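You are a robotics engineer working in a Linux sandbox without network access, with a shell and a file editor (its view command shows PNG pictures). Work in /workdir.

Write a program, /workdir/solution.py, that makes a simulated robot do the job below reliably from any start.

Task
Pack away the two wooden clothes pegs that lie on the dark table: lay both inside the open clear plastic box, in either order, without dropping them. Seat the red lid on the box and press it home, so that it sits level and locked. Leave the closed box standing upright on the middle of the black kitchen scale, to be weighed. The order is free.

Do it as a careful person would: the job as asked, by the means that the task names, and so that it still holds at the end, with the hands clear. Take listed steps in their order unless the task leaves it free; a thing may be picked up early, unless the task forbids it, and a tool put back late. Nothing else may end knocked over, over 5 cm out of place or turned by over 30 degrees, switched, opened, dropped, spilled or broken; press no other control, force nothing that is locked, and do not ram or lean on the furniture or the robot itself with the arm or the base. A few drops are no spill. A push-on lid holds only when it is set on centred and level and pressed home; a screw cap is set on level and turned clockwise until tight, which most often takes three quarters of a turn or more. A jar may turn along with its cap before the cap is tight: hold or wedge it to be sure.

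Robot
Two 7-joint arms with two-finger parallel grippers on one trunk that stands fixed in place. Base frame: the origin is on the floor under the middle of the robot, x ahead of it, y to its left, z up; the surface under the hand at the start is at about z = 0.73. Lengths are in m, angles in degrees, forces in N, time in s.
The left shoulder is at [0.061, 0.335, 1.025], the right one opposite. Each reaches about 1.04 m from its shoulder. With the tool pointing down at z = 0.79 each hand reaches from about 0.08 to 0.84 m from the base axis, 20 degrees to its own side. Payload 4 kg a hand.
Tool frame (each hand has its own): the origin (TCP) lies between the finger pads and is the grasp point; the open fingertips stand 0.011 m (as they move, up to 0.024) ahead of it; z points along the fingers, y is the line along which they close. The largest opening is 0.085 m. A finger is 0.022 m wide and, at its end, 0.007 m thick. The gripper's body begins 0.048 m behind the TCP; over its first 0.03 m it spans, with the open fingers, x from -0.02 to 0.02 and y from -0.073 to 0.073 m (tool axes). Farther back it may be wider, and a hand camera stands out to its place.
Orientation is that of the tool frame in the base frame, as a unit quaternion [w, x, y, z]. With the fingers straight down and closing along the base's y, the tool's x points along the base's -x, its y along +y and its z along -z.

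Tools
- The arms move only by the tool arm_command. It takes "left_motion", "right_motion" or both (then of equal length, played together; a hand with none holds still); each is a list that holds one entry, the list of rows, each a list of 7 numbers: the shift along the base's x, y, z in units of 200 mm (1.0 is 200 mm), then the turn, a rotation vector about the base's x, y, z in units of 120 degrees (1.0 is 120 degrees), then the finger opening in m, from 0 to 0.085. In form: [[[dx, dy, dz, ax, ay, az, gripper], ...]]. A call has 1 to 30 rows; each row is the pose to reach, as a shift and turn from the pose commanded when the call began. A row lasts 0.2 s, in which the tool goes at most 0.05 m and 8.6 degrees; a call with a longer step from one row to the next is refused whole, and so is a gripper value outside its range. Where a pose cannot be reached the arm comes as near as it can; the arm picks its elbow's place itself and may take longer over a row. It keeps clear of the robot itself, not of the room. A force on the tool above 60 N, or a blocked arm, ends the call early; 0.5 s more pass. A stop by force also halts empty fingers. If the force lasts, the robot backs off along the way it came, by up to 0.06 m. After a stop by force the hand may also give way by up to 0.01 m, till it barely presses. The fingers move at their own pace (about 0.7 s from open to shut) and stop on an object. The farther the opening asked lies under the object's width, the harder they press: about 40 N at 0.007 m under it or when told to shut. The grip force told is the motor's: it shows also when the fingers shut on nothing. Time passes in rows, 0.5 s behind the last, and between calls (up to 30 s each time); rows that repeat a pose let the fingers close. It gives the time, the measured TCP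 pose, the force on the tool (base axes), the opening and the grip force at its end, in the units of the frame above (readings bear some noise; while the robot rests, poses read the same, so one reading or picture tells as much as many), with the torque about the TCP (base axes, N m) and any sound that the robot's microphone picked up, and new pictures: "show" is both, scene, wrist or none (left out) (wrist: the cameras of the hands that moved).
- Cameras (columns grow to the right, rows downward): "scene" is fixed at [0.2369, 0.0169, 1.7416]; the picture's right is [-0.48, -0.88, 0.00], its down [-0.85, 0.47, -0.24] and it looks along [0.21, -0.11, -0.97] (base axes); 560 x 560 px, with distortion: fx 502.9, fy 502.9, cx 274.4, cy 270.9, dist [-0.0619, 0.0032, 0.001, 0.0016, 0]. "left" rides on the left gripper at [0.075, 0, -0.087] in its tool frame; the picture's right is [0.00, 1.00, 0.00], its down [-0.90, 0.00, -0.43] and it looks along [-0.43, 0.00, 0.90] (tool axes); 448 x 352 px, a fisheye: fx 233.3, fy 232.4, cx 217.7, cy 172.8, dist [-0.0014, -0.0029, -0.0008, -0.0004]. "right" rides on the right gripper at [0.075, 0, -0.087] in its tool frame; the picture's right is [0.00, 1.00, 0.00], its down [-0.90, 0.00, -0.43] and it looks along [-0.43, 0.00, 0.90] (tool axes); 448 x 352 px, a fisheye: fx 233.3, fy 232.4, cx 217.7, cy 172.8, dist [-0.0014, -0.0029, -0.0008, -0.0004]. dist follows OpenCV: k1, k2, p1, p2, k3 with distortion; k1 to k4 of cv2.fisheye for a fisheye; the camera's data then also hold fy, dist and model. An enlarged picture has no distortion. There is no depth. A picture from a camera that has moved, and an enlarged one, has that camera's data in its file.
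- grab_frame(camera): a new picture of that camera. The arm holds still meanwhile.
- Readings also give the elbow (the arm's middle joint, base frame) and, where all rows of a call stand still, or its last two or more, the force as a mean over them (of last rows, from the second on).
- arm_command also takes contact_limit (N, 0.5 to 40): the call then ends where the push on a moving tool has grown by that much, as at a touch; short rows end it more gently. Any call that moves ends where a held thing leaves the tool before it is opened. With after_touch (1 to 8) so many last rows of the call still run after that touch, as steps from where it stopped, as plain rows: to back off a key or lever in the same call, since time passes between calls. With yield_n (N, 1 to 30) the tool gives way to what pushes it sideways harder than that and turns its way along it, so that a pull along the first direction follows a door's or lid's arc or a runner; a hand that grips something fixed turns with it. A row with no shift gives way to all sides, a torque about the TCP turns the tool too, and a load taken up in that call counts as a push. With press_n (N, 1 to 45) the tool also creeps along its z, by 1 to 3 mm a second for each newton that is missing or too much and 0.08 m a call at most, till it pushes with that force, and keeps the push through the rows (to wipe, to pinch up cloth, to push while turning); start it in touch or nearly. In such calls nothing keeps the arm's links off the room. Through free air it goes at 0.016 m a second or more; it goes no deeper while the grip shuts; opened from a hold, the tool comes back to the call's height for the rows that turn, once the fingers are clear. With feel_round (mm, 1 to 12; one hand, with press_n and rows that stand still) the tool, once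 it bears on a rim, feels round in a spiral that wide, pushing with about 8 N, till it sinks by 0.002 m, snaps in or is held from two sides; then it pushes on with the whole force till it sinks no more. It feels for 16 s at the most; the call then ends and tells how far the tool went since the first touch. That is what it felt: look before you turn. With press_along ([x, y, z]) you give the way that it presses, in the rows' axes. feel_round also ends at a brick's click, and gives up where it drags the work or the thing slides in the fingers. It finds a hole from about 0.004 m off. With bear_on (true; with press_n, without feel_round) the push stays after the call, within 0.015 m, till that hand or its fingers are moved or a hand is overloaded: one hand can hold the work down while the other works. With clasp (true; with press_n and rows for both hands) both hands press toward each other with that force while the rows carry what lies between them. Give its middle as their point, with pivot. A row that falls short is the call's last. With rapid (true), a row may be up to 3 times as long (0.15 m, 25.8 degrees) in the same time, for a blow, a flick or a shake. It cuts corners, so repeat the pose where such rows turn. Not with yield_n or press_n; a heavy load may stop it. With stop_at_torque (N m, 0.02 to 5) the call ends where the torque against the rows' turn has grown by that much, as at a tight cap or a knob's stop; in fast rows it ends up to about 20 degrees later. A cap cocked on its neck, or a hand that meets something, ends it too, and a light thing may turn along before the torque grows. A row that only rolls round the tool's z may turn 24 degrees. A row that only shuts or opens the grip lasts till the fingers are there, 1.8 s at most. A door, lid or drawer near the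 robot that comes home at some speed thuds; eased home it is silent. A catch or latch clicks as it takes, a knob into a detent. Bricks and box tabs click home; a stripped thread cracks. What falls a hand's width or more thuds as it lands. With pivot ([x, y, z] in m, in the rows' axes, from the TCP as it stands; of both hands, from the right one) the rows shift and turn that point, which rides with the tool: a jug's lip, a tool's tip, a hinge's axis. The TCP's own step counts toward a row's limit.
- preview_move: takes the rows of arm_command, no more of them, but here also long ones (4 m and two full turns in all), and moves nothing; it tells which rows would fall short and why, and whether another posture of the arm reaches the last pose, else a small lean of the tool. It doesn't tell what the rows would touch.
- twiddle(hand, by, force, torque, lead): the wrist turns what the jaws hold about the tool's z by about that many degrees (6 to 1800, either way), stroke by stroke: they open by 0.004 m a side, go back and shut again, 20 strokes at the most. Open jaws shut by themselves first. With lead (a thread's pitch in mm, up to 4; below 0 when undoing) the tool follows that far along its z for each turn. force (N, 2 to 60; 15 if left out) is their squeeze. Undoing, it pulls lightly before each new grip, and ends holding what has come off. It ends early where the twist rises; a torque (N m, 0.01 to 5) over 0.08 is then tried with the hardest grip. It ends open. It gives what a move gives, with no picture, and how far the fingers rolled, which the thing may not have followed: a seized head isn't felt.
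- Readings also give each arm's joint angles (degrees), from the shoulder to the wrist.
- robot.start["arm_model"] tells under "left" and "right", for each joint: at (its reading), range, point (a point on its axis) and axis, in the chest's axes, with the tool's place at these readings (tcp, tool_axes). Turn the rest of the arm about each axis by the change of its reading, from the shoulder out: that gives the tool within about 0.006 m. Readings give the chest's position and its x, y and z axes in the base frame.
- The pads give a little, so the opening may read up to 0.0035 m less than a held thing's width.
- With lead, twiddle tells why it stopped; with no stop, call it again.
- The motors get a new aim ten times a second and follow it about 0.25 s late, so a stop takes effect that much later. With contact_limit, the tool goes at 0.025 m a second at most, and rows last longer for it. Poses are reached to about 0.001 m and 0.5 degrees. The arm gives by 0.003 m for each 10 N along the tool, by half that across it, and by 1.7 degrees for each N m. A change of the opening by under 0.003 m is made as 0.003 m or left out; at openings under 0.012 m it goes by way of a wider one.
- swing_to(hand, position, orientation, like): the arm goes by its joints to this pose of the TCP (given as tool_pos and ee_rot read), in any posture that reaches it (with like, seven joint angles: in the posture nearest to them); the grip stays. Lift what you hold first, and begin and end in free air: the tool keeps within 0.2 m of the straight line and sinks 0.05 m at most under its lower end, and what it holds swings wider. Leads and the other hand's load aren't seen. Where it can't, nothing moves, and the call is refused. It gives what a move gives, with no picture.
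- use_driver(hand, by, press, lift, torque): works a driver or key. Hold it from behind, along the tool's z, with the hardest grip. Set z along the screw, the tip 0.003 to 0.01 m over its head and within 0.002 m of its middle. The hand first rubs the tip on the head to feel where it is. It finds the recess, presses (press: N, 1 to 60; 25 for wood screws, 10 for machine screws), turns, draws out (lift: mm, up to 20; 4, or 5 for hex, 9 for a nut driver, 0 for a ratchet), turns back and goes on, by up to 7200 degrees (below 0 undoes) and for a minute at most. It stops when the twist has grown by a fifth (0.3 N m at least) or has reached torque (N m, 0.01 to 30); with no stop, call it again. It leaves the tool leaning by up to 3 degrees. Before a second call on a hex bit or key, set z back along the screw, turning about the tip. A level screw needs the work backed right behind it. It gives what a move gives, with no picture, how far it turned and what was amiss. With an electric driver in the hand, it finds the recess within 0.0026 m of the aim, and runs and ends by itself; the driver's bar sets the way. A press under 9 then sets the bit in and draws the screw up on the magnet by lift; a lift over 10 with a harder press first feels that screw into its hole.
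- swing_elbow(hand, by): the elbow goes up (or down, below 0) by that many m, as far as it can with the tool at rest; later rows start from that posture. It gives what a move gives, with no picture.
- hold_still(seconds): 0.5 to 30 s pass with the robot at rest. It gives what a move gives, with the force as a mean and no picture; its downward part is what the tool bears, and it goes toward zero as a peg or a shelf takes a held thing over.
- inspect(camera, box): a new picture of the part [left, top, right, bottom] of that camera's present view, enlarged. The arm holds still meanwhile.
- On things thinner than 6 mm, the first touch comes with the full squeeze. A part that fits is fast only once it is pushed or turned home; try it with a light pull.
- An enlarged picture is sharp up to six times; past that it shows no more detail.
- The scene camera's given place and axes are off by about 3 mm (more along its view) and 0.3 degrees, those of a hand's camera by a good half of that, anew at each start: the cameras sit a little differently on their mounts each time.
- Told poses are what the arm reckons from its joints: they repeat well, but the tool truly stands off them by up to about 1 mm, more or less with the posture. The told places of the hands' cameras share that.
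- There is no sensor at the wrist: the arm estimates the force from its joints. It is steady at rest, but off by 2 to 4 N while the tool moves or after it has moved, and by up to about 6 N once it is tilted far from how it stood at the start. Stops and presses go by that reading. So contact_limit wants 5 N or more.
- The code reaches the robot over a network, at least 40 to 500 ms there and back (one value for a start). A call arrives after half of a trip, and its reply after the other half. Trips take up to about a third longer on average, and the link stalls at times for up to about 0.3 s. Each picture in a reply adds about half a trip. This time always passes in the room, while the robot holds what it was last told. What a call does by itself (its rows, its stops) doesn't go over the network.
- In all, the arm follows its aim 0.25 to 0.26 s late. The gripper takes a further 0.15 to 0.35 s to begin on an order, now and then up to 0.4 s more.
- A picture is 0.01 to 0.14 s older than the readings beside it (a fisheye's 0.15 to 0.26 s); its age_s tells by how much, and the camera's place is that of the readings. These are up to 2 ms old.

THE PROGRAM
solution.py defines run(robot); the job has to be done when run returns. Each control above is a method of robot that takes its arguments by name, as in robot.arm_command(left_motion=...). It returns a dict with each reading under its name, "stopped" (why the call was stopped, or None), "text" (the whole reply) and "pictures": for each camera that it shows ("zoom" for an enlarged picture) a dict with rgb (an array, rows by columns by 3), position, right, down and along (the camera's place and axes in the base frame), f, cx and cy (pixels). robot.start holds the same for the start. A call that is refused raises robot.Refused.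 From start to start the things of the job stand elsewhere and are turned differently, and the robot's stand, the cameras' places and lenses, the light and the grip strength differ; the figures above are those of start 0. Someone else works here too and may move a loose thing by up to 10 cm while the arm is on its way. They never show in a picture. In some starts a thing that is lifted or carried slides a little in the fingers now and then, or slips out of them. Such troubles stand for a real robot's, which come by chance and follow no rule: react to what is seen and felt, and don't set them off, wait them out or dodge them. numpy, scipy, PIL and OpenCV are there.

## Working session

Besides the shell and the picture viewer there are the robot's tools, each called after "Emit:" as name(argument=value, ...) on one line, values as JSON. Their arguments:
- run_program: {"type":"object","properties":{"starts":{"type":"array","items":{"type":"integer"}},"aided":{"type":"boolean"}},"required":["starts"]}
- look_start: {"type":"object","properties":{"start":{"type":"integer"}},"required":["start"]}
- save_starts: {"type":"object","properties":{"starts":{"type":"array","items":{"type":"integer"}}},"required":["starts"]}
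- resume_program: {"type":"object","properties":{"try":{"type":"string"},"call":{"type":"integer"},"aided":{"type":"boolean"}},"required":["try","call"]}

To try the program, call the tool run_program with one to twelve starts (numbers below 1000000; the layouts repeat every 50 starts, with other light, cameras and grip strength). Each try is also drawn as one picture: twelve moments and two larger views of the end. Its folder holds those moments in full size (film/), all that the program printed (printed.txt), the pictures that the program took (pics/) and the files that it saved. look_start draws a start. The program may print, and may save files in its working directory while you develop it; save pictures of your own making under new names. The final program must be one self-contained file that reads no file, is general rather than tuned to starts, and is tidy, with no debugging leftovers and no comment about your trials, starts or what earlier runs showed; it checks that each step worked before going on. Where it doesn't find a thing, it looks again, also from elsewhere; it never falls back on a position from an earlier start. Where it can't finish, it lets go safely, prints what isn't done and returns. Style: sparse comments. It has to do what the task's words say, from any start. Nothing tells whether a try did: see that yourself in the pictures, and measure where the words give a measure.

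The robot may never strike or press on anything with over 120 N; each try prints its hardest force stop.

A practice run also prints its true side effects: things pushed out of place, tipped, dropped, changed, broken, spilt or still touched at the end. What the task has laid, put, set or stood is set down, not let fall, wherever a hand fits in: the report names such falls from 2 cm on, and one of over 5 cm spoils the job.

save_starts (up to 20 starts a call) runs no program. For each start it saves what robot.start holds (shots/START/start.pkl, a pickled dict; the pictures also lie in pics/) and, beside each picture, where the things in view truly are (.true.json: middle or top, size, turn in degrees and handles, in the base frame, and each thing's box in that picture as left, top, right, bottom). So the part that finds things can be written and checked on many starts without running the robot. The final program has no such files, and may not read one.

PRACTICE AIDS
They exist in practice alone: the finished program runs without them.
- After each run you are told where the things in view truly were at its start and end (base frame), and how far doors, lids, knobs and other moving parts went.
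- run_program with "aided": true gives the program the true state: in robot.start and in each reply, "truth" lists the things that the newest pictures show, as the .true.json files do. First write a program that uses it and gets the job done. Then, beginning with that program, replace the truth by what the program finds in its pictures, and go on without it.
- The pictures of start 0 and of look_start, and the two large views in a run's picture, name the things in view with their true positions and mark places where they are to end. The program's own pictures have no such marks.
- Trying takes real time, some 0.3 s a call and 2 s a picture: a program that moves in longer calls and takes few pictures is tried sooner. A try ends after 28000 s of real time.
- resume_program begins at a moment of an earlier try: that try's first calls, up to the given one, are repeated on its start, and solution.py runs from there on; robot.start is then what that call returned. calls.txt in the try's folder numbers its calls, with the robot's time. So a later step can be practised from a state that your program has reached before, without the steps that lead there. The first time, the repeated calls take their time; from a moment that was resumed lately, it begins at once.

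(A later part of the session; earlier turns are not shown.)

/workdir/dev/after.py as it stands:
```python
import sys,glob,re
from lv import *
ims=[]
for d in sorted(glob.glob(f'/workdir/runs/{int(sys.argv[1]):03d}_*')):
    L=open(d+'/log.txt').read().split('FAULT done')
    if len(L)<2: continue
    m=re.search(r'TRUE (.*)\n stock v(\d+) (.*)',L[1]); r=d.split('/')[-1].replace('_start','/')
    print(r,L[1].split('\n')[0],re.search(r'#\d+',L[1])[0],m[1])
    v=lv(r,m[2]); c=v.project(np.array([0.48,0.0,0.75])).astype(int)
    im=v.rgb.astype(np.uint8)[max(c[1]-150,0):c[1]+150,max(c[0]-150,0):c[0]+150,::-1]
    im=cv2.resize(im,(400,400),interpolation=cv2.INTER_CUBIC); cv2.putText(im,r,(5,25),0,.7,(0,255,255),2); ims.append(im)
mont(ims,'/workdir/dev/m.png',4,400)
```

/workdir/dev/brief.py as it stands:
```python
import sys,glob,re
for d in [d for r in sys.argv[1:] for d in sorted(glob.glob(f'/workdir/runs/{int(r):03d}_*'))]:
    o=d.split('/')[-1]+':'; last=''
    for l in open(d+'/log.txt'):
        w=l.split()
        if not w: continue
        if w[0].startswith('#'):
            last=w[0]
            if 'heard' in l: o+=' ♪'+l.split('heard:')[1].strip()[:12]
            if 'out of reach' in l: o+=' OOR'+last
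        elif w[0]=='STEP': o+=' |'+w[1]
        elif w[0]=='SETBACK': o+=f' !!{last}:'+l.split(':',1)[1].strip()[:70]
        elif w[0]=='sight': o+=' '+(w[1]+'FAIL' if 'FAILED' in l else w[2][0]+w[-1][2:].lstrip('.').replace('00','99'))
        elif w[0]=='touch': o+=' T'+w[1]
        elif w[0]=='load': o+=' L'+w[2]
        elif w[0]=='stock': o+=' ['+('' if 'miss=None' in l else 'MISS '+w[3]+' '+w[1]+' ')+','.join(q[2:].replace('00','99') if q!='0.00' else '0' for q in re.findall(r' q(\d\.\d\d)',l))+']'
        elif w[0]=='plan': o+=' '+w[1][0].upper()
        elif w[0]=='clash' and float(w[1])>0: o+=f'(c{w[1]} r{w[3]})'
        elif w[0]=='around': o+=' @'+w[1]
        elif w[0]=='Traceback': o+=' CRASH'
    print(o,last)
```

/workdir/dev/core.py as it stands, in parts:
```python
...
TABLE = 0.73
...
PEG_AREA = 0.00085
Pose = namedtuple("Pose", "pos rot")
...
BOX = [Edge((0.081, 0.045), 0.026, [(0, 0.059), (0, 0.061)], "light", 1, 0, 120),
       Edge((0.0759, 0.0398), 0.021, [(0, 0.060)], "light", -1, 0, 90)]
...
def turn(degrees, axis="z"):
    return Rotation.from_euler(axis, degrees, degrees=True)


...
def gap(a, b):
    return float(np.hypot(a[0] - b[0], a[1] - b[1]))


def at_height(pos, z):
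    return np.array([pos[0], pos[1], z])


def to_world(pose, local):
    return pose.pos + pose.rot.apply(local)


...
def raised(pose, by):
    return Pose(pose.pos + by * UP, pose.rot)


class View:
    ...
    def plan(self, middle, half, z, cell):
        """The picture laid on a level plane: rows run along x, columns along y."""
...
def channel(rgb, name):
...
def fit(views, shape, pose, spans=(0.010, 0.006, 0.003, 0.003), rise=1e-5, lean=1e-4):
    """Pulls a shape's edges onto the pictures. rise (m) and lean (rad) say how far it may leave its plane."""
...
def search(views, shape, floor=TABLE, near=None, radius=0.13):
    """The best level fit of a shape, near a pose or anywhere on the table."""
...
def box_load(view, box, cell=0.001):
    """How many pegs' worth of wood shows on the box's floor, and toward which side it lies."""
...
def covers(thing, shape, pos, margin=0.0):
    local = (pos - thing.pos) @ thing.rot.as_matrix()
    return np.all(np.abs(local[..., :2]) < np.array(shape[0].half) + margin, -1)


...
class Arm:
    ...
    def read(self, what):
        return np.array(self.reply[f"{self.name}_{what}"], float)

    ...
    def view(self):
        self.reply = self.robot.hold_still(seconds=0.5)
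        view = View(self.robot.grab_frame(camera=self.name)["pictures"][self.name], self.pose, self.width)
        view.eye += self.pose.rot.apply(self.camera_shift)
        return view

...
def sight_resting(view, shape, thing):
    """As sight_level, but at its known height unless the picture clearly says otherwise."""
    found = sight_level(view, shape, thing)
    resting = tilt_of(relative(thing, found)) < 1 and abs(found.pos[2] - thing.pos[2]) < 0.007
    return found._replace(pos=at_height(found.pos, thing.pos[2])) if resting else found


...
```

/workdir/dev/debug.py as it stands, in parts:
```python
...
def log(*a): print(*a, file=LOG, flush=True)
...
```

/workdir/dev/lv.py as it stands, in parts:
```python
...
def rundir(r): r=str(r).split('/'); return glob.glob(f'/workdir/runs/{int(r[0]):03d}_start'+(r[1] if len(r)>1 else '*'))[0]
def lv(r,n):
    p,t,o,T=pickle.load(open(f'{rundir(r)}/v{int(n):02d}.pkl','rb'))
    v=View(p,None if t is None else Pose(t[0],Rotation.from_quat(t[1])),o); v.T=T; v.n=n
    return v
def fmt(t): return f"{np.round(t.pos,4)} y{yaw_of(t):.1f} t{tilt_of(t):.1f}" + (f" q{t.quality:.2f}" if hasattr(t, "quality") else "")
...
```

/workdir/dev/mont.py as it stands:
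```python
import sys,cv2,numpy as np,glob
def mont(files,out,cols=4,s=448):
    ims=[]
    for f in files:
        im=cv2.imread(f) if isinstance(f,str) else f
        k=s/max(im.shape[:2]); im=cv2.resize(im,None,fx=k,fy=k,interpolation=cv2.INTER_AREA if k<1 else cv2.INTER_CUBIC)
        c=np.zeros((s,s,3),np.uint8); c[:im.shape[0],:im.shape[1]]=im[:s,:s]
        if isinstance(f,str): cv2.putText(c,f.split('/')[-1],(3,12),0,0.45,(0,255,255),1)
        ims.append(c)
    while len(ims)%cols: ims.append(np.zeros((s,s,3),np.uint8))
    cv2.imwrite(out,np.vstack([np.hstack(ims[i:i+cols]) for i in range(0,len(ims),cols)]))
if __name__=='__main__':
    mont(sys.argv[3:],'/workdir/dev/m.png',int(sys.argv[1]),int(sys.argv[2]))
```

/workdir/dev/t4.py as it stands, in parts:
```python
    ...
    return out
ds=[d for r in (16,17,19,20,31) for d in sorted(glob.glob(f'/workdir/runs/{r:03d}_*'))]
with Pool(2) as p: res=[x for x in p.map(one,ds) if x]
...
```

Emit:
run_program(starts=[58,59,60,61,62,63], aided=true)

```text
start 58: the program ran to its end; ended at 353 s after 193 calls; force stops 0; side effects: clothes peg was dropped, not set down; picture: runs/036_start58/film.png
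truly, at the start (base frame, m): clothes peg middle [0.645, -0.195, 0.735], turned 93.0 degrees; kit box middle [0.525, -0.181, 0.76], turned 48.0 degrees; clothes peg middle [0.766, -0.183, 0.735], turned -29.0 degrees; kitchen scale pan top [0.552, 0.03, 0.748], turned -90.0 degrees; white spray button middle [0.612, -0.455, 0.839], slid to -0.0 (shut 0.0, open 0.005); white spray head middle [0.612, -0.455, 0.807], turned 70.0 degrees; pink spray button middle [0.682, -0.482, 0.837], slid to -0.0 (shut 0.0, open 0.005); pink spray head middle [0.682, -0.482, 0.805], turned -140.0 degrees; white-topped spray bottle middle [0.612, -0.455, 0.777], turned 70.0 degrees; kitchen scale middle [0.534, 0.03, 0.739], turned -90.0 degrees; purple spray button middle [0.739, -0.473, 0.837], slid to -0.0 (shut 0.0, open 0.005); dip tube of the white head middle [0.612, -0.451, 0.756], turned to -0.1 degrees (shut -32.0, open 32.0); purple spray head middle [0.739, -0.473, 0.805], turned -30.0 degrees; kitchen scale tare button middle [0.448, -0.025, 0.749], slid to -0.0 (shut 0.0, open 0.002); pink-topped spray bottle middle [0.682, -0.482, 0.776], turned -140.0 degrees; dip tube of the pink head middle [0.685, -0.48, 0.756], turned to -0.1 degrees (shut -32.0, open 32.0)
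truly, at the end (base frame, m): clothes peg middle [0.573, 0.026, 0.758], turned -137.0 degrees; kit box middle [0.55, 0.03, 0.778], turned 0.0 degrees; clothes peg middle [0.53, 0.028, 0.757], turned 48.0 degrees; kitchen scale pan top [0.552, 0.03, 0.748], turned -90.0 degrees; white spray button middle [0.612, -0.455, 0.839], slid to -0.0 (shut 0.0, open 0.005); white spray head middle [0.612, -0.455, 0.807], turned 70.0 degrees; white-topped spray bottle middle [0.612, -0.455, 0.777], turned 70.0 degrees; dip tube of the white head middle [0.612, -0.451, 0.756], turned to -0.1 degrees (shut -32.0, open 32.0); pink spray button middle [0.682, -0.482, 0.837], slid to -0.0 (shut 0.0, open 0.005); blue spray button middle [0.654, 0.35, 0.837], slid to -0.0 (shut 0.0, open 0.005); pink spray head middle [0.682, -0.482, 0.805], turned -140.0 degrees; blue spray head middle [0.654, 0.35, 0.805], turned 0.0 degrees; sponge middle [0.64, 0.52, 0.746]; pink-topped spray bottle middle [0.682, -0.482, 0.776], turned -140.0 degrees; blue-topped spray bottle middle [0.654, 0.35, 0.776], turned 0.0 degrees; purple spray button middle [0.739, -0.473, 0.837], slid to -0.0 (shut 0.0, open 0.005)
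truly, parts that move: white spray button slides from 0 (shut) to 5 (open) mm: -0 at the start, -0 to -0 on the way, -0 at the end; pink spray button slides from 0 (shut) to 5 (open) mm: -0 at the start, -0 to -0 on the way, -0 at the end; purple spray button slides from 0 (shut) to 5 (open) mm: -0 at the start, -0 to -0 on the way, -0 at the end; dip tube of the white head turns from -32 (shut) to 32 (open) degrees: -0.1 at the start, -0.1 to -0.1 on the way, -0.1 at the end; kitchen scale tare button slides from 0 (shut) to 2 (open) mm: -0 at the start, -0 to -0 on the way, -0 at the end; dip tube of the pink head turns from -32 (shut) to 32 (open) degrees: -0.1 at the start, -0.1 to -0.1 on the way, -0.1 at the end; flip lid of the solution bottle turns from 0 (shut) to 150 (open) degrees: -0 at the start, -0 to -0 on the way, -0 at the end; blue spray button slides from 0 (shut) to 5 (open) mm: -0 at the start, -0 to -0 on the way, -0 at the end
fault place_box
Setback: the right hand fell short of its aim
fault pack_peg
Setback: the right hand is empty
Done.

start 59: the program ran to its end; ended at 391 s after 216 calls; force stops 0; side effects: clothes peg was dropped, not set down; picture: runs/036_start59/film.png
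truly, at the start (base frame, m): clothes peg middle [0.811, -0.082, 0.735], turned 63.0 degrees; kit box middle [0.496, -0.239, 0.76], turned 77.0 degrees; clothes peg middle [0.647, -0.091, 0.735], turned -155.0 degrees; kitchen scale pan top [0.457, -0.02, 0.748], turned -90.0 degrees; blue spray button middle [0.559, 0.3, 0.837], slid to -0.0 (shut 0.0, open 0.005); blue spray head middle [0.559, 0.3, 0.805], turned 0.0 degrees; white spray button middle [0.612, -0.505, 0.839], slid to -0.0 (shut 0.0, open 0.005); lid middle [0.36, 0.18, 0.738], turned 180.0 degrees; kitchen scale middle [0.439, -0.02, 0.739], turned -90.0 degrees; white spray head middle [0.612, -0.505, 0.807], turned 70.0 degrees; blue-topped spray bottle middle [0.559, 0.3, 0.776], turned 0.0 degrees; green spray button middle [0.669, 0.32, 0.839], slid to -0.0 (shut 0.0, open 0.005); kitchen scale tare button middle [0.353, -0.075, 0.749], slid to -0.0 (shut 0.0, open 0.002); green spray head middle [0.669, 0.32, 0.807], turned -120.0 degrees; white-topped spray bottle middle [0.612, -0.505, 0.777], turned 70.0 degrees; pink spray button middle [0.682, -0.532, 0.837], slid to -0.0 (shut 0.0, open 0.005)
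truly, at the end (base frame, m): kit box middle [0.457, -0.019, 0.778], turned 0.0 degrees; clothes peg middle [0.484, -0.022, 0.758], turned -131.0 degrees; kitchen scale pan top [0.457, -0.02, 0.748], turned -90.0 degrees; white spray button middle [0.612, -0.505, 0.839], slid to -0.0 (shut 0.0, open 0.005); white spray head middle [0.612, -0.505, 0.807], turned 70.0 degrees; blue spray button middle [0.559, 0.3, 0.837], slid to -0.0 (shut 0.0, open 0.005); blue spray head middle [0.559, 0.3, 0.805], turned 0.0 degrees; white-topped spray bottle middle [0.612, -0.505, 0.777], turned 70.0 degrees; dip tube of the white head middle [0.612, -0.501, 0.756], turned to -0.1 degrees (shut -32.0, open 32.0); pink spray button middle [0.682, -0.532, 0.837], slid to -0.0 (shut 0.0, open 0.005); blue-topped spray bottle middle [0.559, 0.3, 0.776], turned 0.0 degrees; pink spray head middle [0.682, -0.532, 0.805], turned -140.0 degrees; sponge middle [0.64, 0.47, 0.746]; green spray button middle [0.669, 0.32, 0.839], slid to -0.0 (shut 0.0, open 0.005); green spray head middle [0.669, 0.32, 0.807], turned -120.0 degrees; pink-topped spray bottle middle [0.682, -0.532, 0.776], turned -140.0 degrees
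truly, parts that move: blue spray button slides from 0 (shut) to 5 (open) mm: -0 at the start, -0 to -0 on the way, -0 at the end; white spray button slides from 0 (shut) to 5 (open) mm: -0 at the start, -0 to -0 on the way, -0 at the end; green spray button slides from 0 (shut) to 5 (open) mm: -0 at the start, -0 to -0 on the way, -0 at the end; kitchen scale tare button slides from 0 (shut) to 2 (open) mm: -0 at the start, -0 to -0 on the way, -0 at the end; pink spray button slides from 0 (shut) to 5 (open) mm: -0 at the start, -0 to -0 on the way, -0 at the end; purple spray button slides from 0 (shut) to 5 (open) mm: -0 at the start, -0 to -0 on the way, -0 at the end; dip tube of the white head turns from -32 (shut) to 32 (open) degrees: -0.1 at the start, -0.1 to -0.1 on the way, -0.1 at the end; dip tube of the green head turns from -32 (shut) to 32 (open) degrees: -0.1 at the start, -0.1 to -0.1 on the way, -0.1 at the end
fault place_box
Setback: the right hand is empty
fault pack_peg
Setback: the right hand is empty
Done.

start 60: the program ran to its end; ended at 486 s after 168 calls; force stops 0; side effects: none; picture: runs/036_start60/film.png
truly, at the start (base frame, m): clothes peg middle [0.622, -0.105, 0.735], turned -171.0 degrees; kit box middle [0.455, -0.228, 0.76], turned -116.0 degrees; clothes peg middle [0.579, -0.222, 0.735], turned 76.0 degrees; kitchen scale pan top [0.635, 0.03, 0.748], turned -90.0 degrees; white spray button middle [0.662, -0.455, 0.839], slid to -0.0 (shut 0.0, open 0.005); kitchen scale tare button middle [0.531, -0.025, 0.749], slid to -0.0 (shut 0.0, open 0.002); white spray head middle [0.662, -0.455, 0.807], turned 70.0 degrees; lid middle [0.41, 0.23, 0.738], turned 180.0 degrees; kitchen scale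 middle [0.617, 0.03, 0.739], turned -90.0 degrees; pink spray button middle [0.732, -0.482, 0.837], slid to -0.0 (shut 0.0, open 0.005); white-topped spray bottle middle [0.662, -0.455, 0.777], turned 70.0 degrees; pink spray head middle [0.732, -0.482, 0.805], turned -140.0 degrees; purple spray button middle [0.789, -0.473, 0.837], slid to -0.0 (shut 0.0, open 0.005); pink-topped spray bottle middle [0.732, -0.482, 0.776], turned -140.0 degrees; purple spray head middle [0.789, -0.473, 0.805], turned -30.0 degrees; blue spray button middle [0.737, 0.35, 0.837], slid to -0.0 (shut 0.0, open 0.005)
truly, at the end (base frame, m): clothes peg middle [0.622, -0.105, 0.735], turned -171.0 degrees; kit box middle [0.537, -0.066, 0.776], turned -146.0 degrees; clothes peg middle [0.579, -0.222, 0.735], turned 76.0 degrees; kitchen scale pan top [0.635, 0.03, 0.748], turned -90.0 degrees; white spray button middle [0.662, -0.455, 0.839], slid to -0.0 (shut 0.0, open 0.005); white spray head middle [0.662, -0.455, 0.807], turned 70.0 degrees; lid middle [0.41, 0.23, 0.738], turned 180.0 degrees; white-topped spray bottle middle [0.662, -0.455, 0.777], turned 70.0 degrees; dip tube of the white head middle [0.662, -0.451, 0.756], turned to -0.1 degrees (shut -32.0, open 32.0); pink spray button middle [0.732, -0.482, 0.837], slid to -0.0 (shut 0.0, open 0.005); pink spray head middle [0.732, -0.482, 0.805], turned -140.0 degrees
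truly, parts that move: white spray button slides from 0 (shut) to 5 (open) mm: -0 at the start, -0 to -0 on the way, -0 at the end; kitchen scale tare button slides from 0 (shut) to 2 (open) mm: -0 at the start, -0 to -0 on the way, -0 at the end; pink spray button slides from 0 (shut) to 5 (open) mm: -0 at the start, -0 to -0 on the way, -0 at the end; purple spray button slides from 0 (shut) to 5 (open) mm: -0 at the start, -0 to -0 on the way, -0 at the end; blue spray button slides from 0 (shut) to 5 (open) mm: -0 at the start, -0 to -0 on the way, -0 at the end; green spray button slides from 0 (shut) to 5 (open) mm: -0 at the start, -0 to -0 on the way, -0 at the end; dip tube of the green head turns from -32 (shut) to 32 (open) degrees: -0.1 at the start, -0.1 to -0.1 on the way, -0.1 at the end; dip tube of the pink head turns from -32 (shut) to 32 (open) degrees: -0.1 at the start, -0.1 to -0.1 on the way, -0.1 at the end
Setback: a thing is not where it was
fault place_box
Setback: the right hand is empty
Setback: the box is not in sight
Setback: the box is not in sight
Setback: the box is not in sight
Setback: the box is not in sight
Setback: the box is not in sight
Not done: packing 2 of the pegs, locking the lid, standing the box on the middle of the scale.

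start 61: the program ran to its end; ended at 510 s after 280 calls; force stops 0; side effects: none; picture: runs/036_start61/film.png
truly, at the start (base frame, m): clothes peg middle [0.965, 0.117, 0.735], turned 167.0 degrees; kit box middle [0.797, -0.182, 0.76], turned -77.0 degrees; clothes peg middle [0.675, -0.147, 0.735], turned 156.0 degrees; kitchen scale pan top [0.568, 0.127, 0.748], turned -90.0 degrees; kitchen scale tare button middle [0.464, 0.072, 0.749], slid to -0.0 (shut 0.0, open 0.002); lid middle [0.41, 0.28, 0.738], turned 180.0 degrees; kitchen scale middle [0.55, 0.127, 0.739], turned -90.0 degrees; white spray button middle [0.662, -0.405, 0.839], slid to -0.0 (shut 0.0, open 0.005); white spray head middle [0.662, -0.405, 0.807], turned 70.0 degrees
truly, at the end (base frame, m): clothes peg middle [0.588, 0.128, 0.757], turned -135.0 degrees; kit box middle [0.568, 0.127, 0.778], turned -2.0 degrees; clothes peg middle [0.549, 0.129, 0.757], turned -132.0 degrees; kitchen scale pan top [0.568, 0.127, 0.748], turned -90.0 degrees; white spray button middle [0.662, -0.405, 0.839], slid to -0.0 (shut 0.0, open 0.005); white spray head middle [0.662, -0.405, 0.807], turned 70.0 degrees; blue spray button middle [0.67, 0.447, 0.837], slid to -0.0 (shut 0.0, open 0.005); blue spray head middle [0.67, 0.447, 0.805], turned 0.0 degrees; white-topped spray bottle middle [0.662, -0.405, 0.777], turned 70.0 degrees; dip tube of the white head middle [0.662, -0.401, 0.756], turned to -0.1 degrees (shut -32.0, open 32.0); blue-topped spray bottle middle [0.67, 0.447, 0.776], turned 0.0 degrees; pink spray button middle [0.732, -0.432, 0.837], slid to -0.0 (shut 0.0, open 0.005); pink spray head middle [0.732, -0.432, 0.805], turned -140.0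 degrees
truly, parts that move: kitchen scale tare button slides from 0 (shut) to 2 (open) mm: -0 at the start, -0 to -0 on the way, -0 at the end; white spray button slides from 0 (shut) to 5 (open) mm: -0 at the start, -0 to -0 on the way, -0 at the end; blue spray button slides from 0 (shut) to 5 (open) mm: -0 at the start, -0 to -0 on the way, -0 at the end; pink spray button slides from 0 (shut) to 5 (open) mm: -0 at the start, -0 to -0 on the way, -0 at the end; green spray button slides from 0 (shut) to 5 (open) mm: -0 at the start, -0 to -0 on the way, -0 at the end; dip tube of the white head turns from -32 (shut) to 32 (open) degrees: -0.1 at the start, -0.1 to -0.1 on the way, -0.1 at the end; dip tube of the green head turns from -32 (shut) to 32 (open) degrees: -0.1 at the start, -0.1 to -0.1 on the way, -0.1 at the end; purple spray button slides from 0 (shut) to 5 (open) mm: -0 at the start, -0 to -0 on the way, -0 at the end
Setback: a thing is not where it was
fault place_box
Setback: the right hand fell short of its aim
fault pack_peg
Setback: the left hand is empty
Done.

start 62: the program ran to its end; ended at 423 s after 244 calls; force stops 0; side effects: none; picture: runs/036_start62/film.png
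truly, at the start (base frame, m): clothes peg middle [0.751, 0.069, 0.735], turned 48.0 degrees; kit box middle [0.443, -0.29, 0.76], turned 142.0 degrees; clothes peg middle [0.573, -0.243, 0.735], turned -68.0 degrees; kitchen scale pan top [0.568, -0.001, 0.748], turned -90.0 degrees; white spray button middle [0.662, -0.455, 0.839], slid to -0.0 (shut 0.0, open 0.005); white spray head middle [0.662, -0.455, 0.807], turned 70.0 degrees; blue spray button middle [0.67, 0.319, 0.837], slid to -0.0 (shut 0.0, open 0.005); sponge middle [0.69, 0.52, 0.746]; blue spray head middle [0.67, 0.319, 0.805], turned 0.0 degrees; white-topped spray bottle middle [0.662, -0.455, 0.777], turned 70.0 degrees; pink spray button middle [0.732, -0.482, 0.837], slid to -0.0 (shut 0.0, open 0.005); blue-topped spray bottle middle [0.67, 0.319, 0.776], turned 0.0 degrees; pink spray head middle [0.732, -0.482, 0.805], turned -140.0 degrees; green spray button middle [0.78, 0.339, 0.839], slid to -0.0 (shut 0.0, open 0.005); kitchen scale tare button middle [0.464, -0.056, 0.749], slid to -0.0 (shut 0.0, open 0.002); green spray head middle [0.78, 0.339, 0.807], turned -120.0 degrees
truly, at the end (base frame, m): clothes peg middle [0.582, -0.005, 0.757], turned 48.0 degrees; kit box middle [0.566, -0.003, 0.778], turned 0.0 degrees; clothes peg middle [0.545, -0.004, 0.757], turned 48.0 degrees; kitchen scale pan top [0.568, -0.001, 0.748], turned -90.0 degrees; white spray button middle [0.662, -0.455, 0.839], slid to -0.0 (shut 0.0, open 0.005); white spray head middle [0.662, -0.455, 0.807], turned 70.0 degrees; white-topped spray bottle middle [0.662, -0.455, 0.777], turned 70.0 degrees; dip tube of the white head middle [0.662, -0.451, 0.756], turned to -0.1 degrees (shut -32.0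, open 32.0); blue spray button middle [0.67, 0.319, 0.837], slid to -0.0 (shut 0.0, open 0.005); blue spray head middle [0.67, 0.319, 0.805], turned 0.0 degrees; pink spray button middle [0.732, -0.482, 0.837], slid to -0.0 (shut 0.0, open 0.005); pink spray head middle [0.732, -0.482, 0.805], turned -140.0 degrees
truly, parts that move: white spray button slides from 0 (shut) to 5 (open) mm: -0 at the start, -0 to -0 on the way, -0 at the end; blue spray button slides from 0 (shut) to 5 (open) mm: -0 at the start, -0 to -0 on the way, -0 at the end; pink spray button slides from 0 (shut) to 5 (open) mm: -0 at the start, -0 to -0 on the way, -0 at the end; green spray button slides from 0 (shut) to 5 (open) mm: -0 at the start, -0 to -0 on the way, -0 at the end; kitchen scale tare button slides from 0 (shut) to 2 (open) mm: -0 at the start, -0 to -0 on the way, -0 at the end; dip tube of the white head turns from -32 (shut) to 32 (open) degrees: -0.1 at the start, -0.1 to -0.1 on the way, -0.1 at the end; dip tube of the green head turns from -32 (shut) to 32 (open) degrees: -0.1 at the start, -0.1 to -0.1 on the way, -0.1 at the end; dip tube of the pink head turns from -32 (shut) to 32 (open) degrees: -0.1 at the start, -0.1 to -0.1 on the way, -0.1 at the end
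fault place_box
Setback: the right hand fell short of its aim
Setback: a thing is not where it was
fault pack_peg
Setback: the right hand is empty
Done.

start 63: the program ran to its end; ended at 428 s after 241 calls; force stops 0; side effects: clothes peg was dropped, not set down; picture: runs/036_start63/film.png
truly, at the start (base frame, m): clothes peg middle [0.643, 0.08, 0.735], turned 134.0 degrees; kit box middle [0.697, -0.153, 0.76], turned 21.0 degrees; clothes peg middle [0.809, 0.051, 0.735], turned 37.0 degrees; kitchen scale pan top [0.477, 0.08, 0.748], turned -90.0 degrees; blue spray button middle [0.579, 0.4, 0.837], slid to -0.0 (shut 0.0, open 0.005); blue spray head middle [0.579, 0.4, 0.805], turned 0.0 degrees; white spray button middle [0.612, -0.405, 0.839], slid to -0.0 (shut 0.0, open 0.005); white spray head middle [0.612, -0.405, 0.807], turned 70.0 degrees; kitchen scale middle [0.459, 0.08, 0.739], turned -90.0 degrees; lid middle [0.36, 0.28, 0.738], turned 180.0 degrees; blue-topped spray bottle middle [0.579, 0.4, 0.776], turned 0.0 degrees; green spray button middle [0.689, 0.42, 0.839], slid to -0.0 (shut 0.0, open 0.005); green spray head middle [0.689, 0.42, 0.807], turned -120.0 degrees; pink spray button middle [0.682, -0.432, 0.837], slid to -0.0 (shut 0.0, open 0.005); white-topped spray bottle middle [0.612, -0.405, 0.777], turned 70.0 degrees; kitchen scale tare button middle [0.373, 0.025, 0.749], slid to -0.0 (shut 0.0, open 0.002)
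truly, at the end (base frame, m): clothes peg middle [0.486, 0.085, 0.757], turned -4.0 degrees; kit box middle [0.477, 0.08, 0.778], turned 1.0 degrees; clothes peg middle [0.459, 0.08, 0.767], turned 49.0 degrees; kitchen scale pan top [0.477, 0.08, 0.748], turned -90.0 degrees; blue spray button middle [0.579, 0.4, 0.837], slid to -0.0 (shut 0.0, open 0.005); white spray button middle [0.612, -0.405, 0.839], slid to -0.0 (shut 0.0, open 0.005); blue spray head middle [0.579, 0.4, 0.805], turned 0.0 degrees; white spray head middle [0.612, -0.405, 0.807], turned 70.0 degrees; blue-topped spray bottle middle [0.579, 0.4, 0.776], turned 0.0 degrees; white-topped spray bottle middle [0.612, -0.405, 0.777], turned 70.0 degrees; dip tube of the white head middle [0.612, -0.401, 0.756], turned to -0.1 degrees (shut -32.0, open 32.0); pink spray button middle [0.682, -0.432, 0.837], slid to -0.0 (shut 0.0, open 0.005); pink spray head middle [0.682, -0.432, 0.805], turned -140.0 degrees; green spray button middle [0.689, 0.42, 0.839], slid to -0.0 (shut 0.0, open 0.005); green spray head middle [0.689, 0.42, 0.807], turned -120.0 degrees; sponge middle [0.64, 0.57, 0.746]
truly, parts that move: blue spray button slides from 0 (shut) to 5 (open) mm: -0 at the start, -0 to -0 on the way, -0 at the end; white spray button slides from 0 (shut) to 5 (open) mm: -0 at the start, -0 to -0 on the way, -0 at the end; green spray button slides from 0 (shut) to 5 (open) mm: -0 at the start, -0 to -0 on the way, -0 at the end; pink spray button slides from 0 (shut) to 5 (open) mm: -0 at the start, -0 to -0 on the way, -0 at the end; kitchen scale tare button slides from 0 (shut) to 2 (open) mm: -0 at the start, -0 to -0 on the way, -0 at the end; dip tube of the white head turns from -32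 (shut) to 32 (open) degrees: -0.1 at the start, -0.1 to -0.1 on the way, -0.1 at the end; purple spray button slides from 0 (shut) to 5 (open) mm: -0 at the start, -0 to -0 on the way, -0 at the end; flip lid of the solution bottle turns from 0 (shut) to 150 (open) degrees: -0 at the start, -0 to -0 on the way, -0 at the end
Setback: a thing is not where it was
fault place_box
Setback: the right hand fell short of its aim
fault pack_peg
Setback: the left hand is empty
Done.
```

```bash
cd /workdir/dev && python3 brief.py 36 | sed -E 's/ \[[0-9,]*\]//g; s/ [bpls][0-9]{2}//g' | cut -c1-700; grep TRUE ../runs/036_start59/log.txt | grep "peg.*peg" | tail -1; sed -n '/FAULT done/,$p' ../runs/036_start60/log.txt | grep -m1 TRUE; python3 - <<'E'
s=open('after.py').read()
s=s.replace("    if len(L)<2: continue\n","    for L in [[0,x] for x in L[1:]]:\n")
a,b=s.split("for x in L[1:]]:\n"); body,tail=b.split("mont(")
s=a+"for x in L[1:]]:\n"+''.join('    '+l+'\n' for l in body.splitlines())+"mont("+tail.replace("4,400","6,270")
open('after.py','w').write(s)
E
python3 after.py 36 | cut -c1-200
```

```text
036_start58: |calibrate |place_box @v8 R !!#40:the right hand fell short of its aim T19.0 |place_box @v15 R T-0.2 |pack_peg @v23 R !!#97:the right hand is empty |count_pegs L0.96 |pack_peg @v32 R T6.8 L1.90 |seat_lid @v41 L(c1.89 r0.012) T1.5 T0.5 ♪snap |press_lid T-0.0 |None #188
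036_start59: |calibrate |place_box @v8 R !!#42:the right hand is empty |place_box @v15 R T0.3 |pack_peg @v23 R R T-0.1 |pack_peg @v30 R !!#121:the right hand is empty |count_pegs L1.08 |pack_peg @v39 R T8.5 L2.19 |seat_lid @v48 L(c1.78 r0.012) T1.5 T0.9 |press_lid T-0.2 ♪snap |None #211
036_start60: |calibrate |place_box @v8 R v10FAIL !!#33:a thing is not where it was |place_box @v14 R(c3.07 r0.009) !!#58:the right hand is empty [MISS box v18 84,96,99,91,89] [MISS box v19 84,96,99,91,89] [MISS box v20 84,96,99,91,89] [MISS box v21 84,96,99,91,89] [MISS box v22 83,96,99,91,89] [MISS box v23 83,96,99,91,89] [MISS box v24 83,96,99,91,89] !!#78:the box is not in sight [MISS box v25 83,96,99,91,89] [MISS box v26 84,96,99,91,89] [MISS box v27 84,96,99,91,89] [MISS box v28 84,96,99,91,89] [MISS box v29 84,96,99,91,89] [MISS box v30 84,96,99,91,89] [MISS box v31 84,96,99,91,89] !!#99:the box is not in sight [MISS box v32 86,96,99,91,89] [MISS box v33 85,96,99,91,89] [MISS box v34 8
036_start61: |calibrate |place_box @v8 R v10FAIL !!#34:a thing is not where it was |place_box @v14 R !!#63:the right hand fell short of its aim T19.0 |place_box @v22 R T-0.3 |pack_peg @v30 L(c2.59 r0.010) L(c2.59 r0.010) T0.4 |pack_peg @v37 L !!#149:the left hand is empty |count_pegs L0.00 |pack_peg @v46 R T-1.3 L1.11 |pack_peg @v55 L T-0.3 L2.03 |seat_lid @v64 L(c1.78 r0.012) T-0.2 T-0.9 |press_lid T-0.2 ♪snap |None #275
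036_start62: |calibrate |place_box @v8 R(c1.31 r0.015) !!#41:the right hand fell short of its aim |place_box @v15 R(c0.69 r0.015) T-0.1 |pack_peg @v23 R v25FAIL !!#89:a thing is not where it was |pack_peg @v29 R !!#114:the right hand is empty |count_pegs L0.00 |pack_peg @v38 R(c0.16 r0.142) T3.1 L0.90 |pack_peg @v47 L T6.4 L1.38 |seat_lid @v56 L(c1.78 r0.012) T0.2 T0.4 |press_lid T-0.3 ♪snap |None #239
036_start63: |calibrate |place_box @v8 R v10FAIL !!#34:a thing is not where it was |place_box @v14 R !!#59:the right hand fell short of its aim T19.9 |place_box @v21 R T-0.5 |pack_peg @v29 L !!#117:the left hand is empty |count_pegs L0.91 |pack_peg @v38 R R T0.0 |pack_peg @v45 R T8.3 L1.80 |seat_lid @v54 L(c9.16 r0.008) T-0.6 T-0.7 |press_lid T-0.7 ♪snap |None #236
     TRUE peg[0.449, -0.003, 0.757] y-4.0 t0 box[0.457, -0.02, 0.778] y0.0 t0 peg[0.484, -0.023, 0.758] y-131.0 t90
     TRUE peg[0.622, -0.105, 0.735] y-171.0 t0 box[0.537, -0.066, 0.776] y-146.0 t17 peg[0.579, -0.222, 0.735] y76.0 t0 lid[0.41, 0.23, 0.738] y180.0 t0
036/58  [0.5531, -0.0609, 0.8287] #40 peg[0.645, -0.195, 0.735] y93.0 t0 box[0.524, -0.18, 0.76] y48.0 t0 peg[0.766, -0.183, 0.735] y-29.0 t0 lid[0.36, 0.23, 0.738] y180.0 t0
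036/58  [0.5525, -0.0106, 0.8794] #97 peg[0.575, 0.026, 0.758] y-136.0 t90 box[0.552, 0.029, 0.778] y1.0 t0 peg[0.766, -0.183, 0.735] y-29.0 t0 lid[0.36, 0.23, 0.738] y180.0 t0
036/59  [0.4555, -0.1438, 0.8289] #42 peg[0.811, -0.082, 0.735] y63.0 t0 box[0.487, -0.173, 0.76] y46.0 t0 peg[0.647, -0.091, 0.735] y-155.0 t0
036/59  [0.4831, -0.0496, 0.8794] #121 peg[0.45, -0.005, 0.757] y-5.0 t0 box[0.457, -0.02, 0.778] y0.0 t0 peg[0.647, -0.091, 0.735] y-155.0 t0
036/60  [0.5582, -0.0935, 0.829] #58 peg[0.622, -0.105, 0.735] y-171.0 t0 box[0.537, -0.066, 0.776] y-146.0 t17 peg[0.579, -0.222, 0.735] y76.0 t0 lid[0.41, 0.23, 0.738] y180.0 t0
036/61  [0.581, 0.0624, 0.8283] #59 peg[0.965, 0.117, 0.735] y167.0 t0 box[0.815, -0.251, 0.76] y-76.0 t0 peg[0.675, -0.147, 0.735] y156.0 t0 lid[0.41, 0.28, 0.738] y180.0 t0
036/61  [0.5797, 0.0707, 0.8798] #149 peg[0.565, -0.017, 0.735] y98.0 t0 box[0.568, 0.129, 0.778] y0.0 t0 peg[0.675, -0.147, 0.735] y156.0 t0 lid[0.41, 0.28, 0.738] y180.0 t0
036/62  [0.5185, -0.1038, 0.8285] #41 peg[0.751, 0.069, 0.735] y48.0 t0 box[0.442, -0.291, 0.76] y141.0 t0 peg[0.573, -0.243, 0.735] y-68.0 t0 lid[0.41, 0.23, 0.738] y180.0 t0
036/62  [0.574, -0.05, 0.8793] #114 peg[0.751, 0.069, 0.735] y48.0 t0 box[0.568, -0.001, 0.778] y1.0 t0 peg[0.552, -0.128, 0.735] y14.0 t180 lid[0.41, 0.23, 0.738] y180.0 t0
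036/63  [0.5262, -0.006, 0.8287] #59 peg[0.643, 0.08, 0.735] y134.0 t0 box[0.777, -0.203, 0.76] y20.0 t0 peg[0.809, 0.051, 0.735] y37.0 t0 lid[0.36, 0.28, 0.738] y180.0 t0
036/63  [0.5458, 0.0813, 0.8794] #117 peg[0.487, 0.085, 0.757] y-5.0 t180 box[0.478, 0.08, 0.778] y0.0 t0 peg[0.809, 0.051, 0.735] y37.0 t0 lid[0.36, 0.28, 0.738] y180.0 t0
```

View /workdir/dev/m.png

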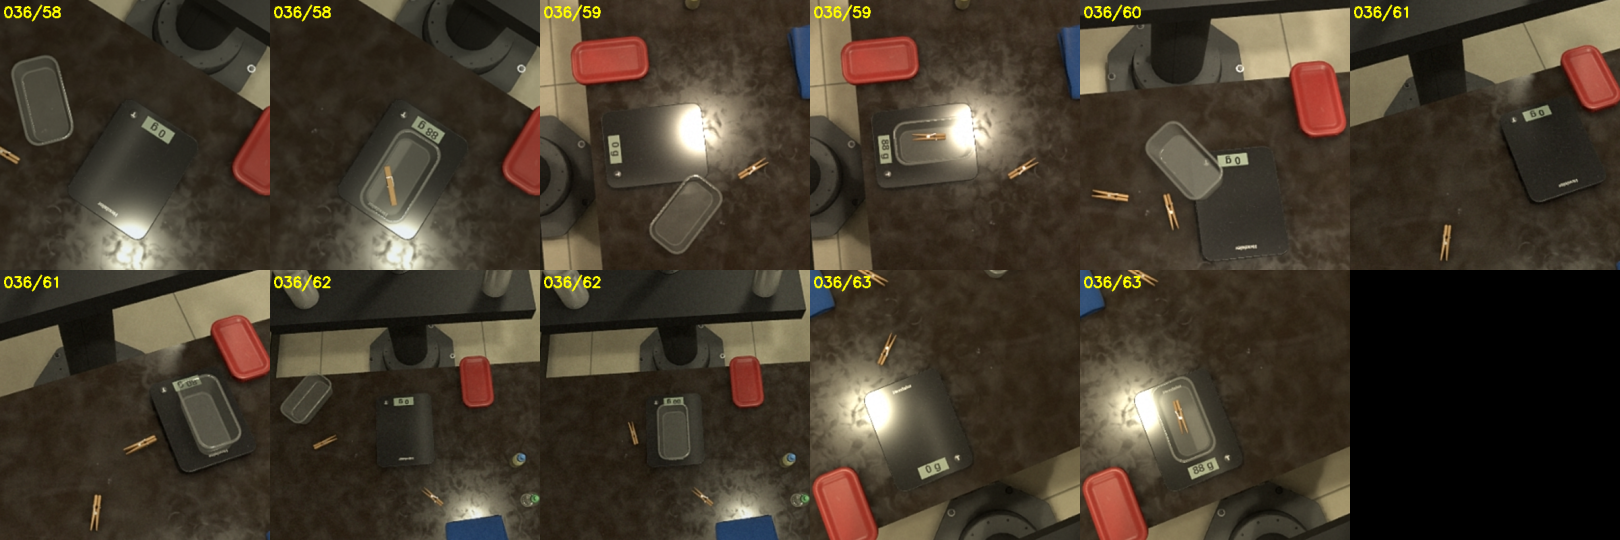

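```bash
cd /workdir/dev && grep -B3 "load" ../runs/036_start62/log.txt | grep -E "TRUE|load" | cut -c1-200; cat > t7.py <<'E'
from lv import *
r='36/60'
l=[x for x in open(rundir(r)+'/log.txt') if 'calib' in x and '[' in x][0]
V=[lv(r,n) for n in range(18,25)]; V[0].eye+=np.array(l.split('[')[-1].strip(']\n').split(),float)
for k in (1,2,3,4,5,6,7):
    low=search(V[:k],BOX,TABLE); 
    f=fit(V[:k],BOX,raised(low,0.01),(0.015,0.01,0.006,0.003,0.003),rise=0.02,lean=0.3)
    print(k,fmt(low),'|',fmt(f),to_world(f,[0,0,.03]))
E
python3 t7.py; python3 lv.py 3 500 36/62:43,52 36/60:23
```

```text
     TRUE peg[0.751, 0.069, 0.735] y48.0 t0 box[0.568, -0.001, 0.778] y1.0 t0 peg[0.552, -0.128, 0.735] y14.0 t180 lid[0.41, 0.23, 0.738] y180.0 t0
   load v34 0.00
     TRUE peg[0.751, 0.069, 0.735] y48.0 t0 box[0.569, -0.001, 0.778] y1.0 t0 peg[0.549, -0.002, 0.757] y48.0 t180 lid[0.41, 0.23, 0.738] y180.0 t0
   load v43 0.90
     TRUE peg[0.585, -0.003, 0.757] y49.0 t0 box[0.569, -0.001, 0.778] y1.0 t0 peg[0.549, -0.002, 0.757] y48.0 t180 lid[0.41, 0.23, 0.738] y180.0 t0
   load v52 1.38
1 [ 0.5344 -0.0712  0.73  ] y33.9 t0.0 q0.51 | [ 0.5383 -0.0564  0.7482] y33.4 t17.3 q0.97 [ 0.5377 -0.0653  0.7768]
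2 [ 0.5344 -0.0712  0.73  ] y33.9 t0.0 q0.51 | [ 0.5393 -0.0562  0.7504] y33.3 t17.7 q0.88 [ 0.5386 -0.0652  0.779 ]
3 [ 0.5344 -0.0712  0.73  ] y33.9 t0.0 q0.51 | [ 0.5387 -0.056   0.7506] y33.5 t17.7 q0.83 [ 0.5385 -0.0651  0.7792]
4 [ 0.5344 -0.0712  0.73  ] y33.9 t0.0 q0.51 | [ 0.5388 -0.056   0.7507] y33.5 t17.7 q0.83 [ 0.5385 -0.0651  0.7793]
5 [ 0.5341 -0.0678  0.73  ] y37.0 t0.0 q0.56 | [ 0.5387 -0.0559  0.7505] y33.5 t17.6 q0.80 [ 0.5385 -0.065   0.7791]
6 [ 0.5367 -0.0709  0.73  ] y36.4 t0.0 q0.58 | [ 0.5387 -0.0562  0.7502] y33.4 t17.5 q0.73 [ 0.5384 -0.0653  0.7788]
7 [ 0.5367 -0.0709  0.73  ] y36.4 t0.0 q0.58 | [ 0.5388 -0.0563  0.7501] y33.4 t17.4 q0.72 [ 0.5384 -0.0653  0.7788]
```

View /workdir/dev/m.png

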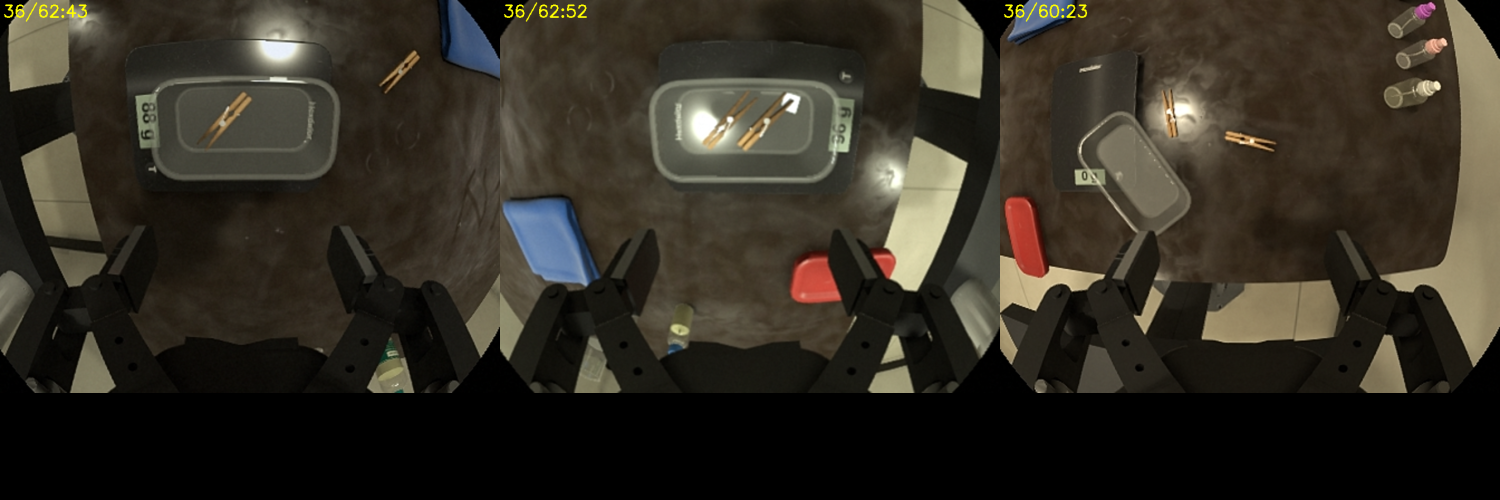

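```bash
cd /workdir/dev && cat > t8.py <<'E'
import re,glob
from lv import *
def alt(view, box, cell=0.001):
    grid, rgb, seen = view.plan(box.pos, (0.08, 0.08), box.pos[2] + 0.012, cell)
    inside = seen & covers(box, BOX, grid, -0.01)
    warm = channel(rgb, "warm")[inside]; wood=channel(rgb,"wood")[inside]
    w = warm - np.percentile(warm, 35)
    k=cell**2/PEG_AREA
    return [(w > max(15, 0.45*np.percentile(w, 98))).sum()*k, (w>20).sum()*k, ((w>18)&(wood>10)).sum()*k, (wood>max(15,.25*np.percentile(wood,98))).sum()*k, np.percentile(w,98)]
rows=[]
for d in [d for r in (16,17,19,20,31,32,33,36) for d in sorted(glob.glob(f'/workdir/runs/{r:03d}_*'))]:
    r=d.split('/')[-1].replace('_start','/')
    for m in re.finditer(r'=> \[([^\]]*)\] y(\S+) .*\n   load v(\d+) (\S+)',open(d+'/log.txt').read()):
        v=lv(r,m[3]); b=Pose(np.array(m[1].split(),float),turn(float(m[2])))
        b=sight_resting(v,BOX,b._replace(pos=at_height(b.pos,.748)))
        bx=[x for x in v.T if x['name']=='kit box']
        if not bx: continue
        n=sum(x['name']=='clothes peg' and gap(x['centre'],bx[0]['centre'])<0.05 for x in v.T)
        rows.append([n,box_load(v,b)[0],*alt(v,b)])
a=np.array(rows)
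np.set_printoptions(precision=2)
for n in (0,1,2):
    s=a[a[:,0]==n][:,1:]; print(n,len(s),'min',s.min(0),'2nd',np.sort(s,0)[1],'med',np.median(s,0),'max',s.max(0))
E
python3 t8.py
```

```text
0 3 min [0. 0. 0. 0. 0. 2.] 2nd [0.   0.   0.   0.   0.   2.33] med [0.   0.   0.   0.   0.   2.33] max [0.  0.  0.  0.  0.  2.6]
1 67 min [ 0.88  0.85  0.74  0.79  0.96 31.53] 2nd [ 0.88  0.88  0.75  0.83  1.04 31.76] med [ 1.06  1.    0.86  0.93  1.26 34.38] max [ 1.18  1.1   0.98  1.04  1.42 38.02]
2 77 min [ 1.38  1.49  1.27  1.41  1.74 33.76] 2nd [ 1.67  1.52  1.28  1.42  2.1  34.23] med [ 1.99  1.99  1.79  1.91  2.42 36.98] max [ 2.26  2.2   2.11  2.2   2.91 44.71]
```

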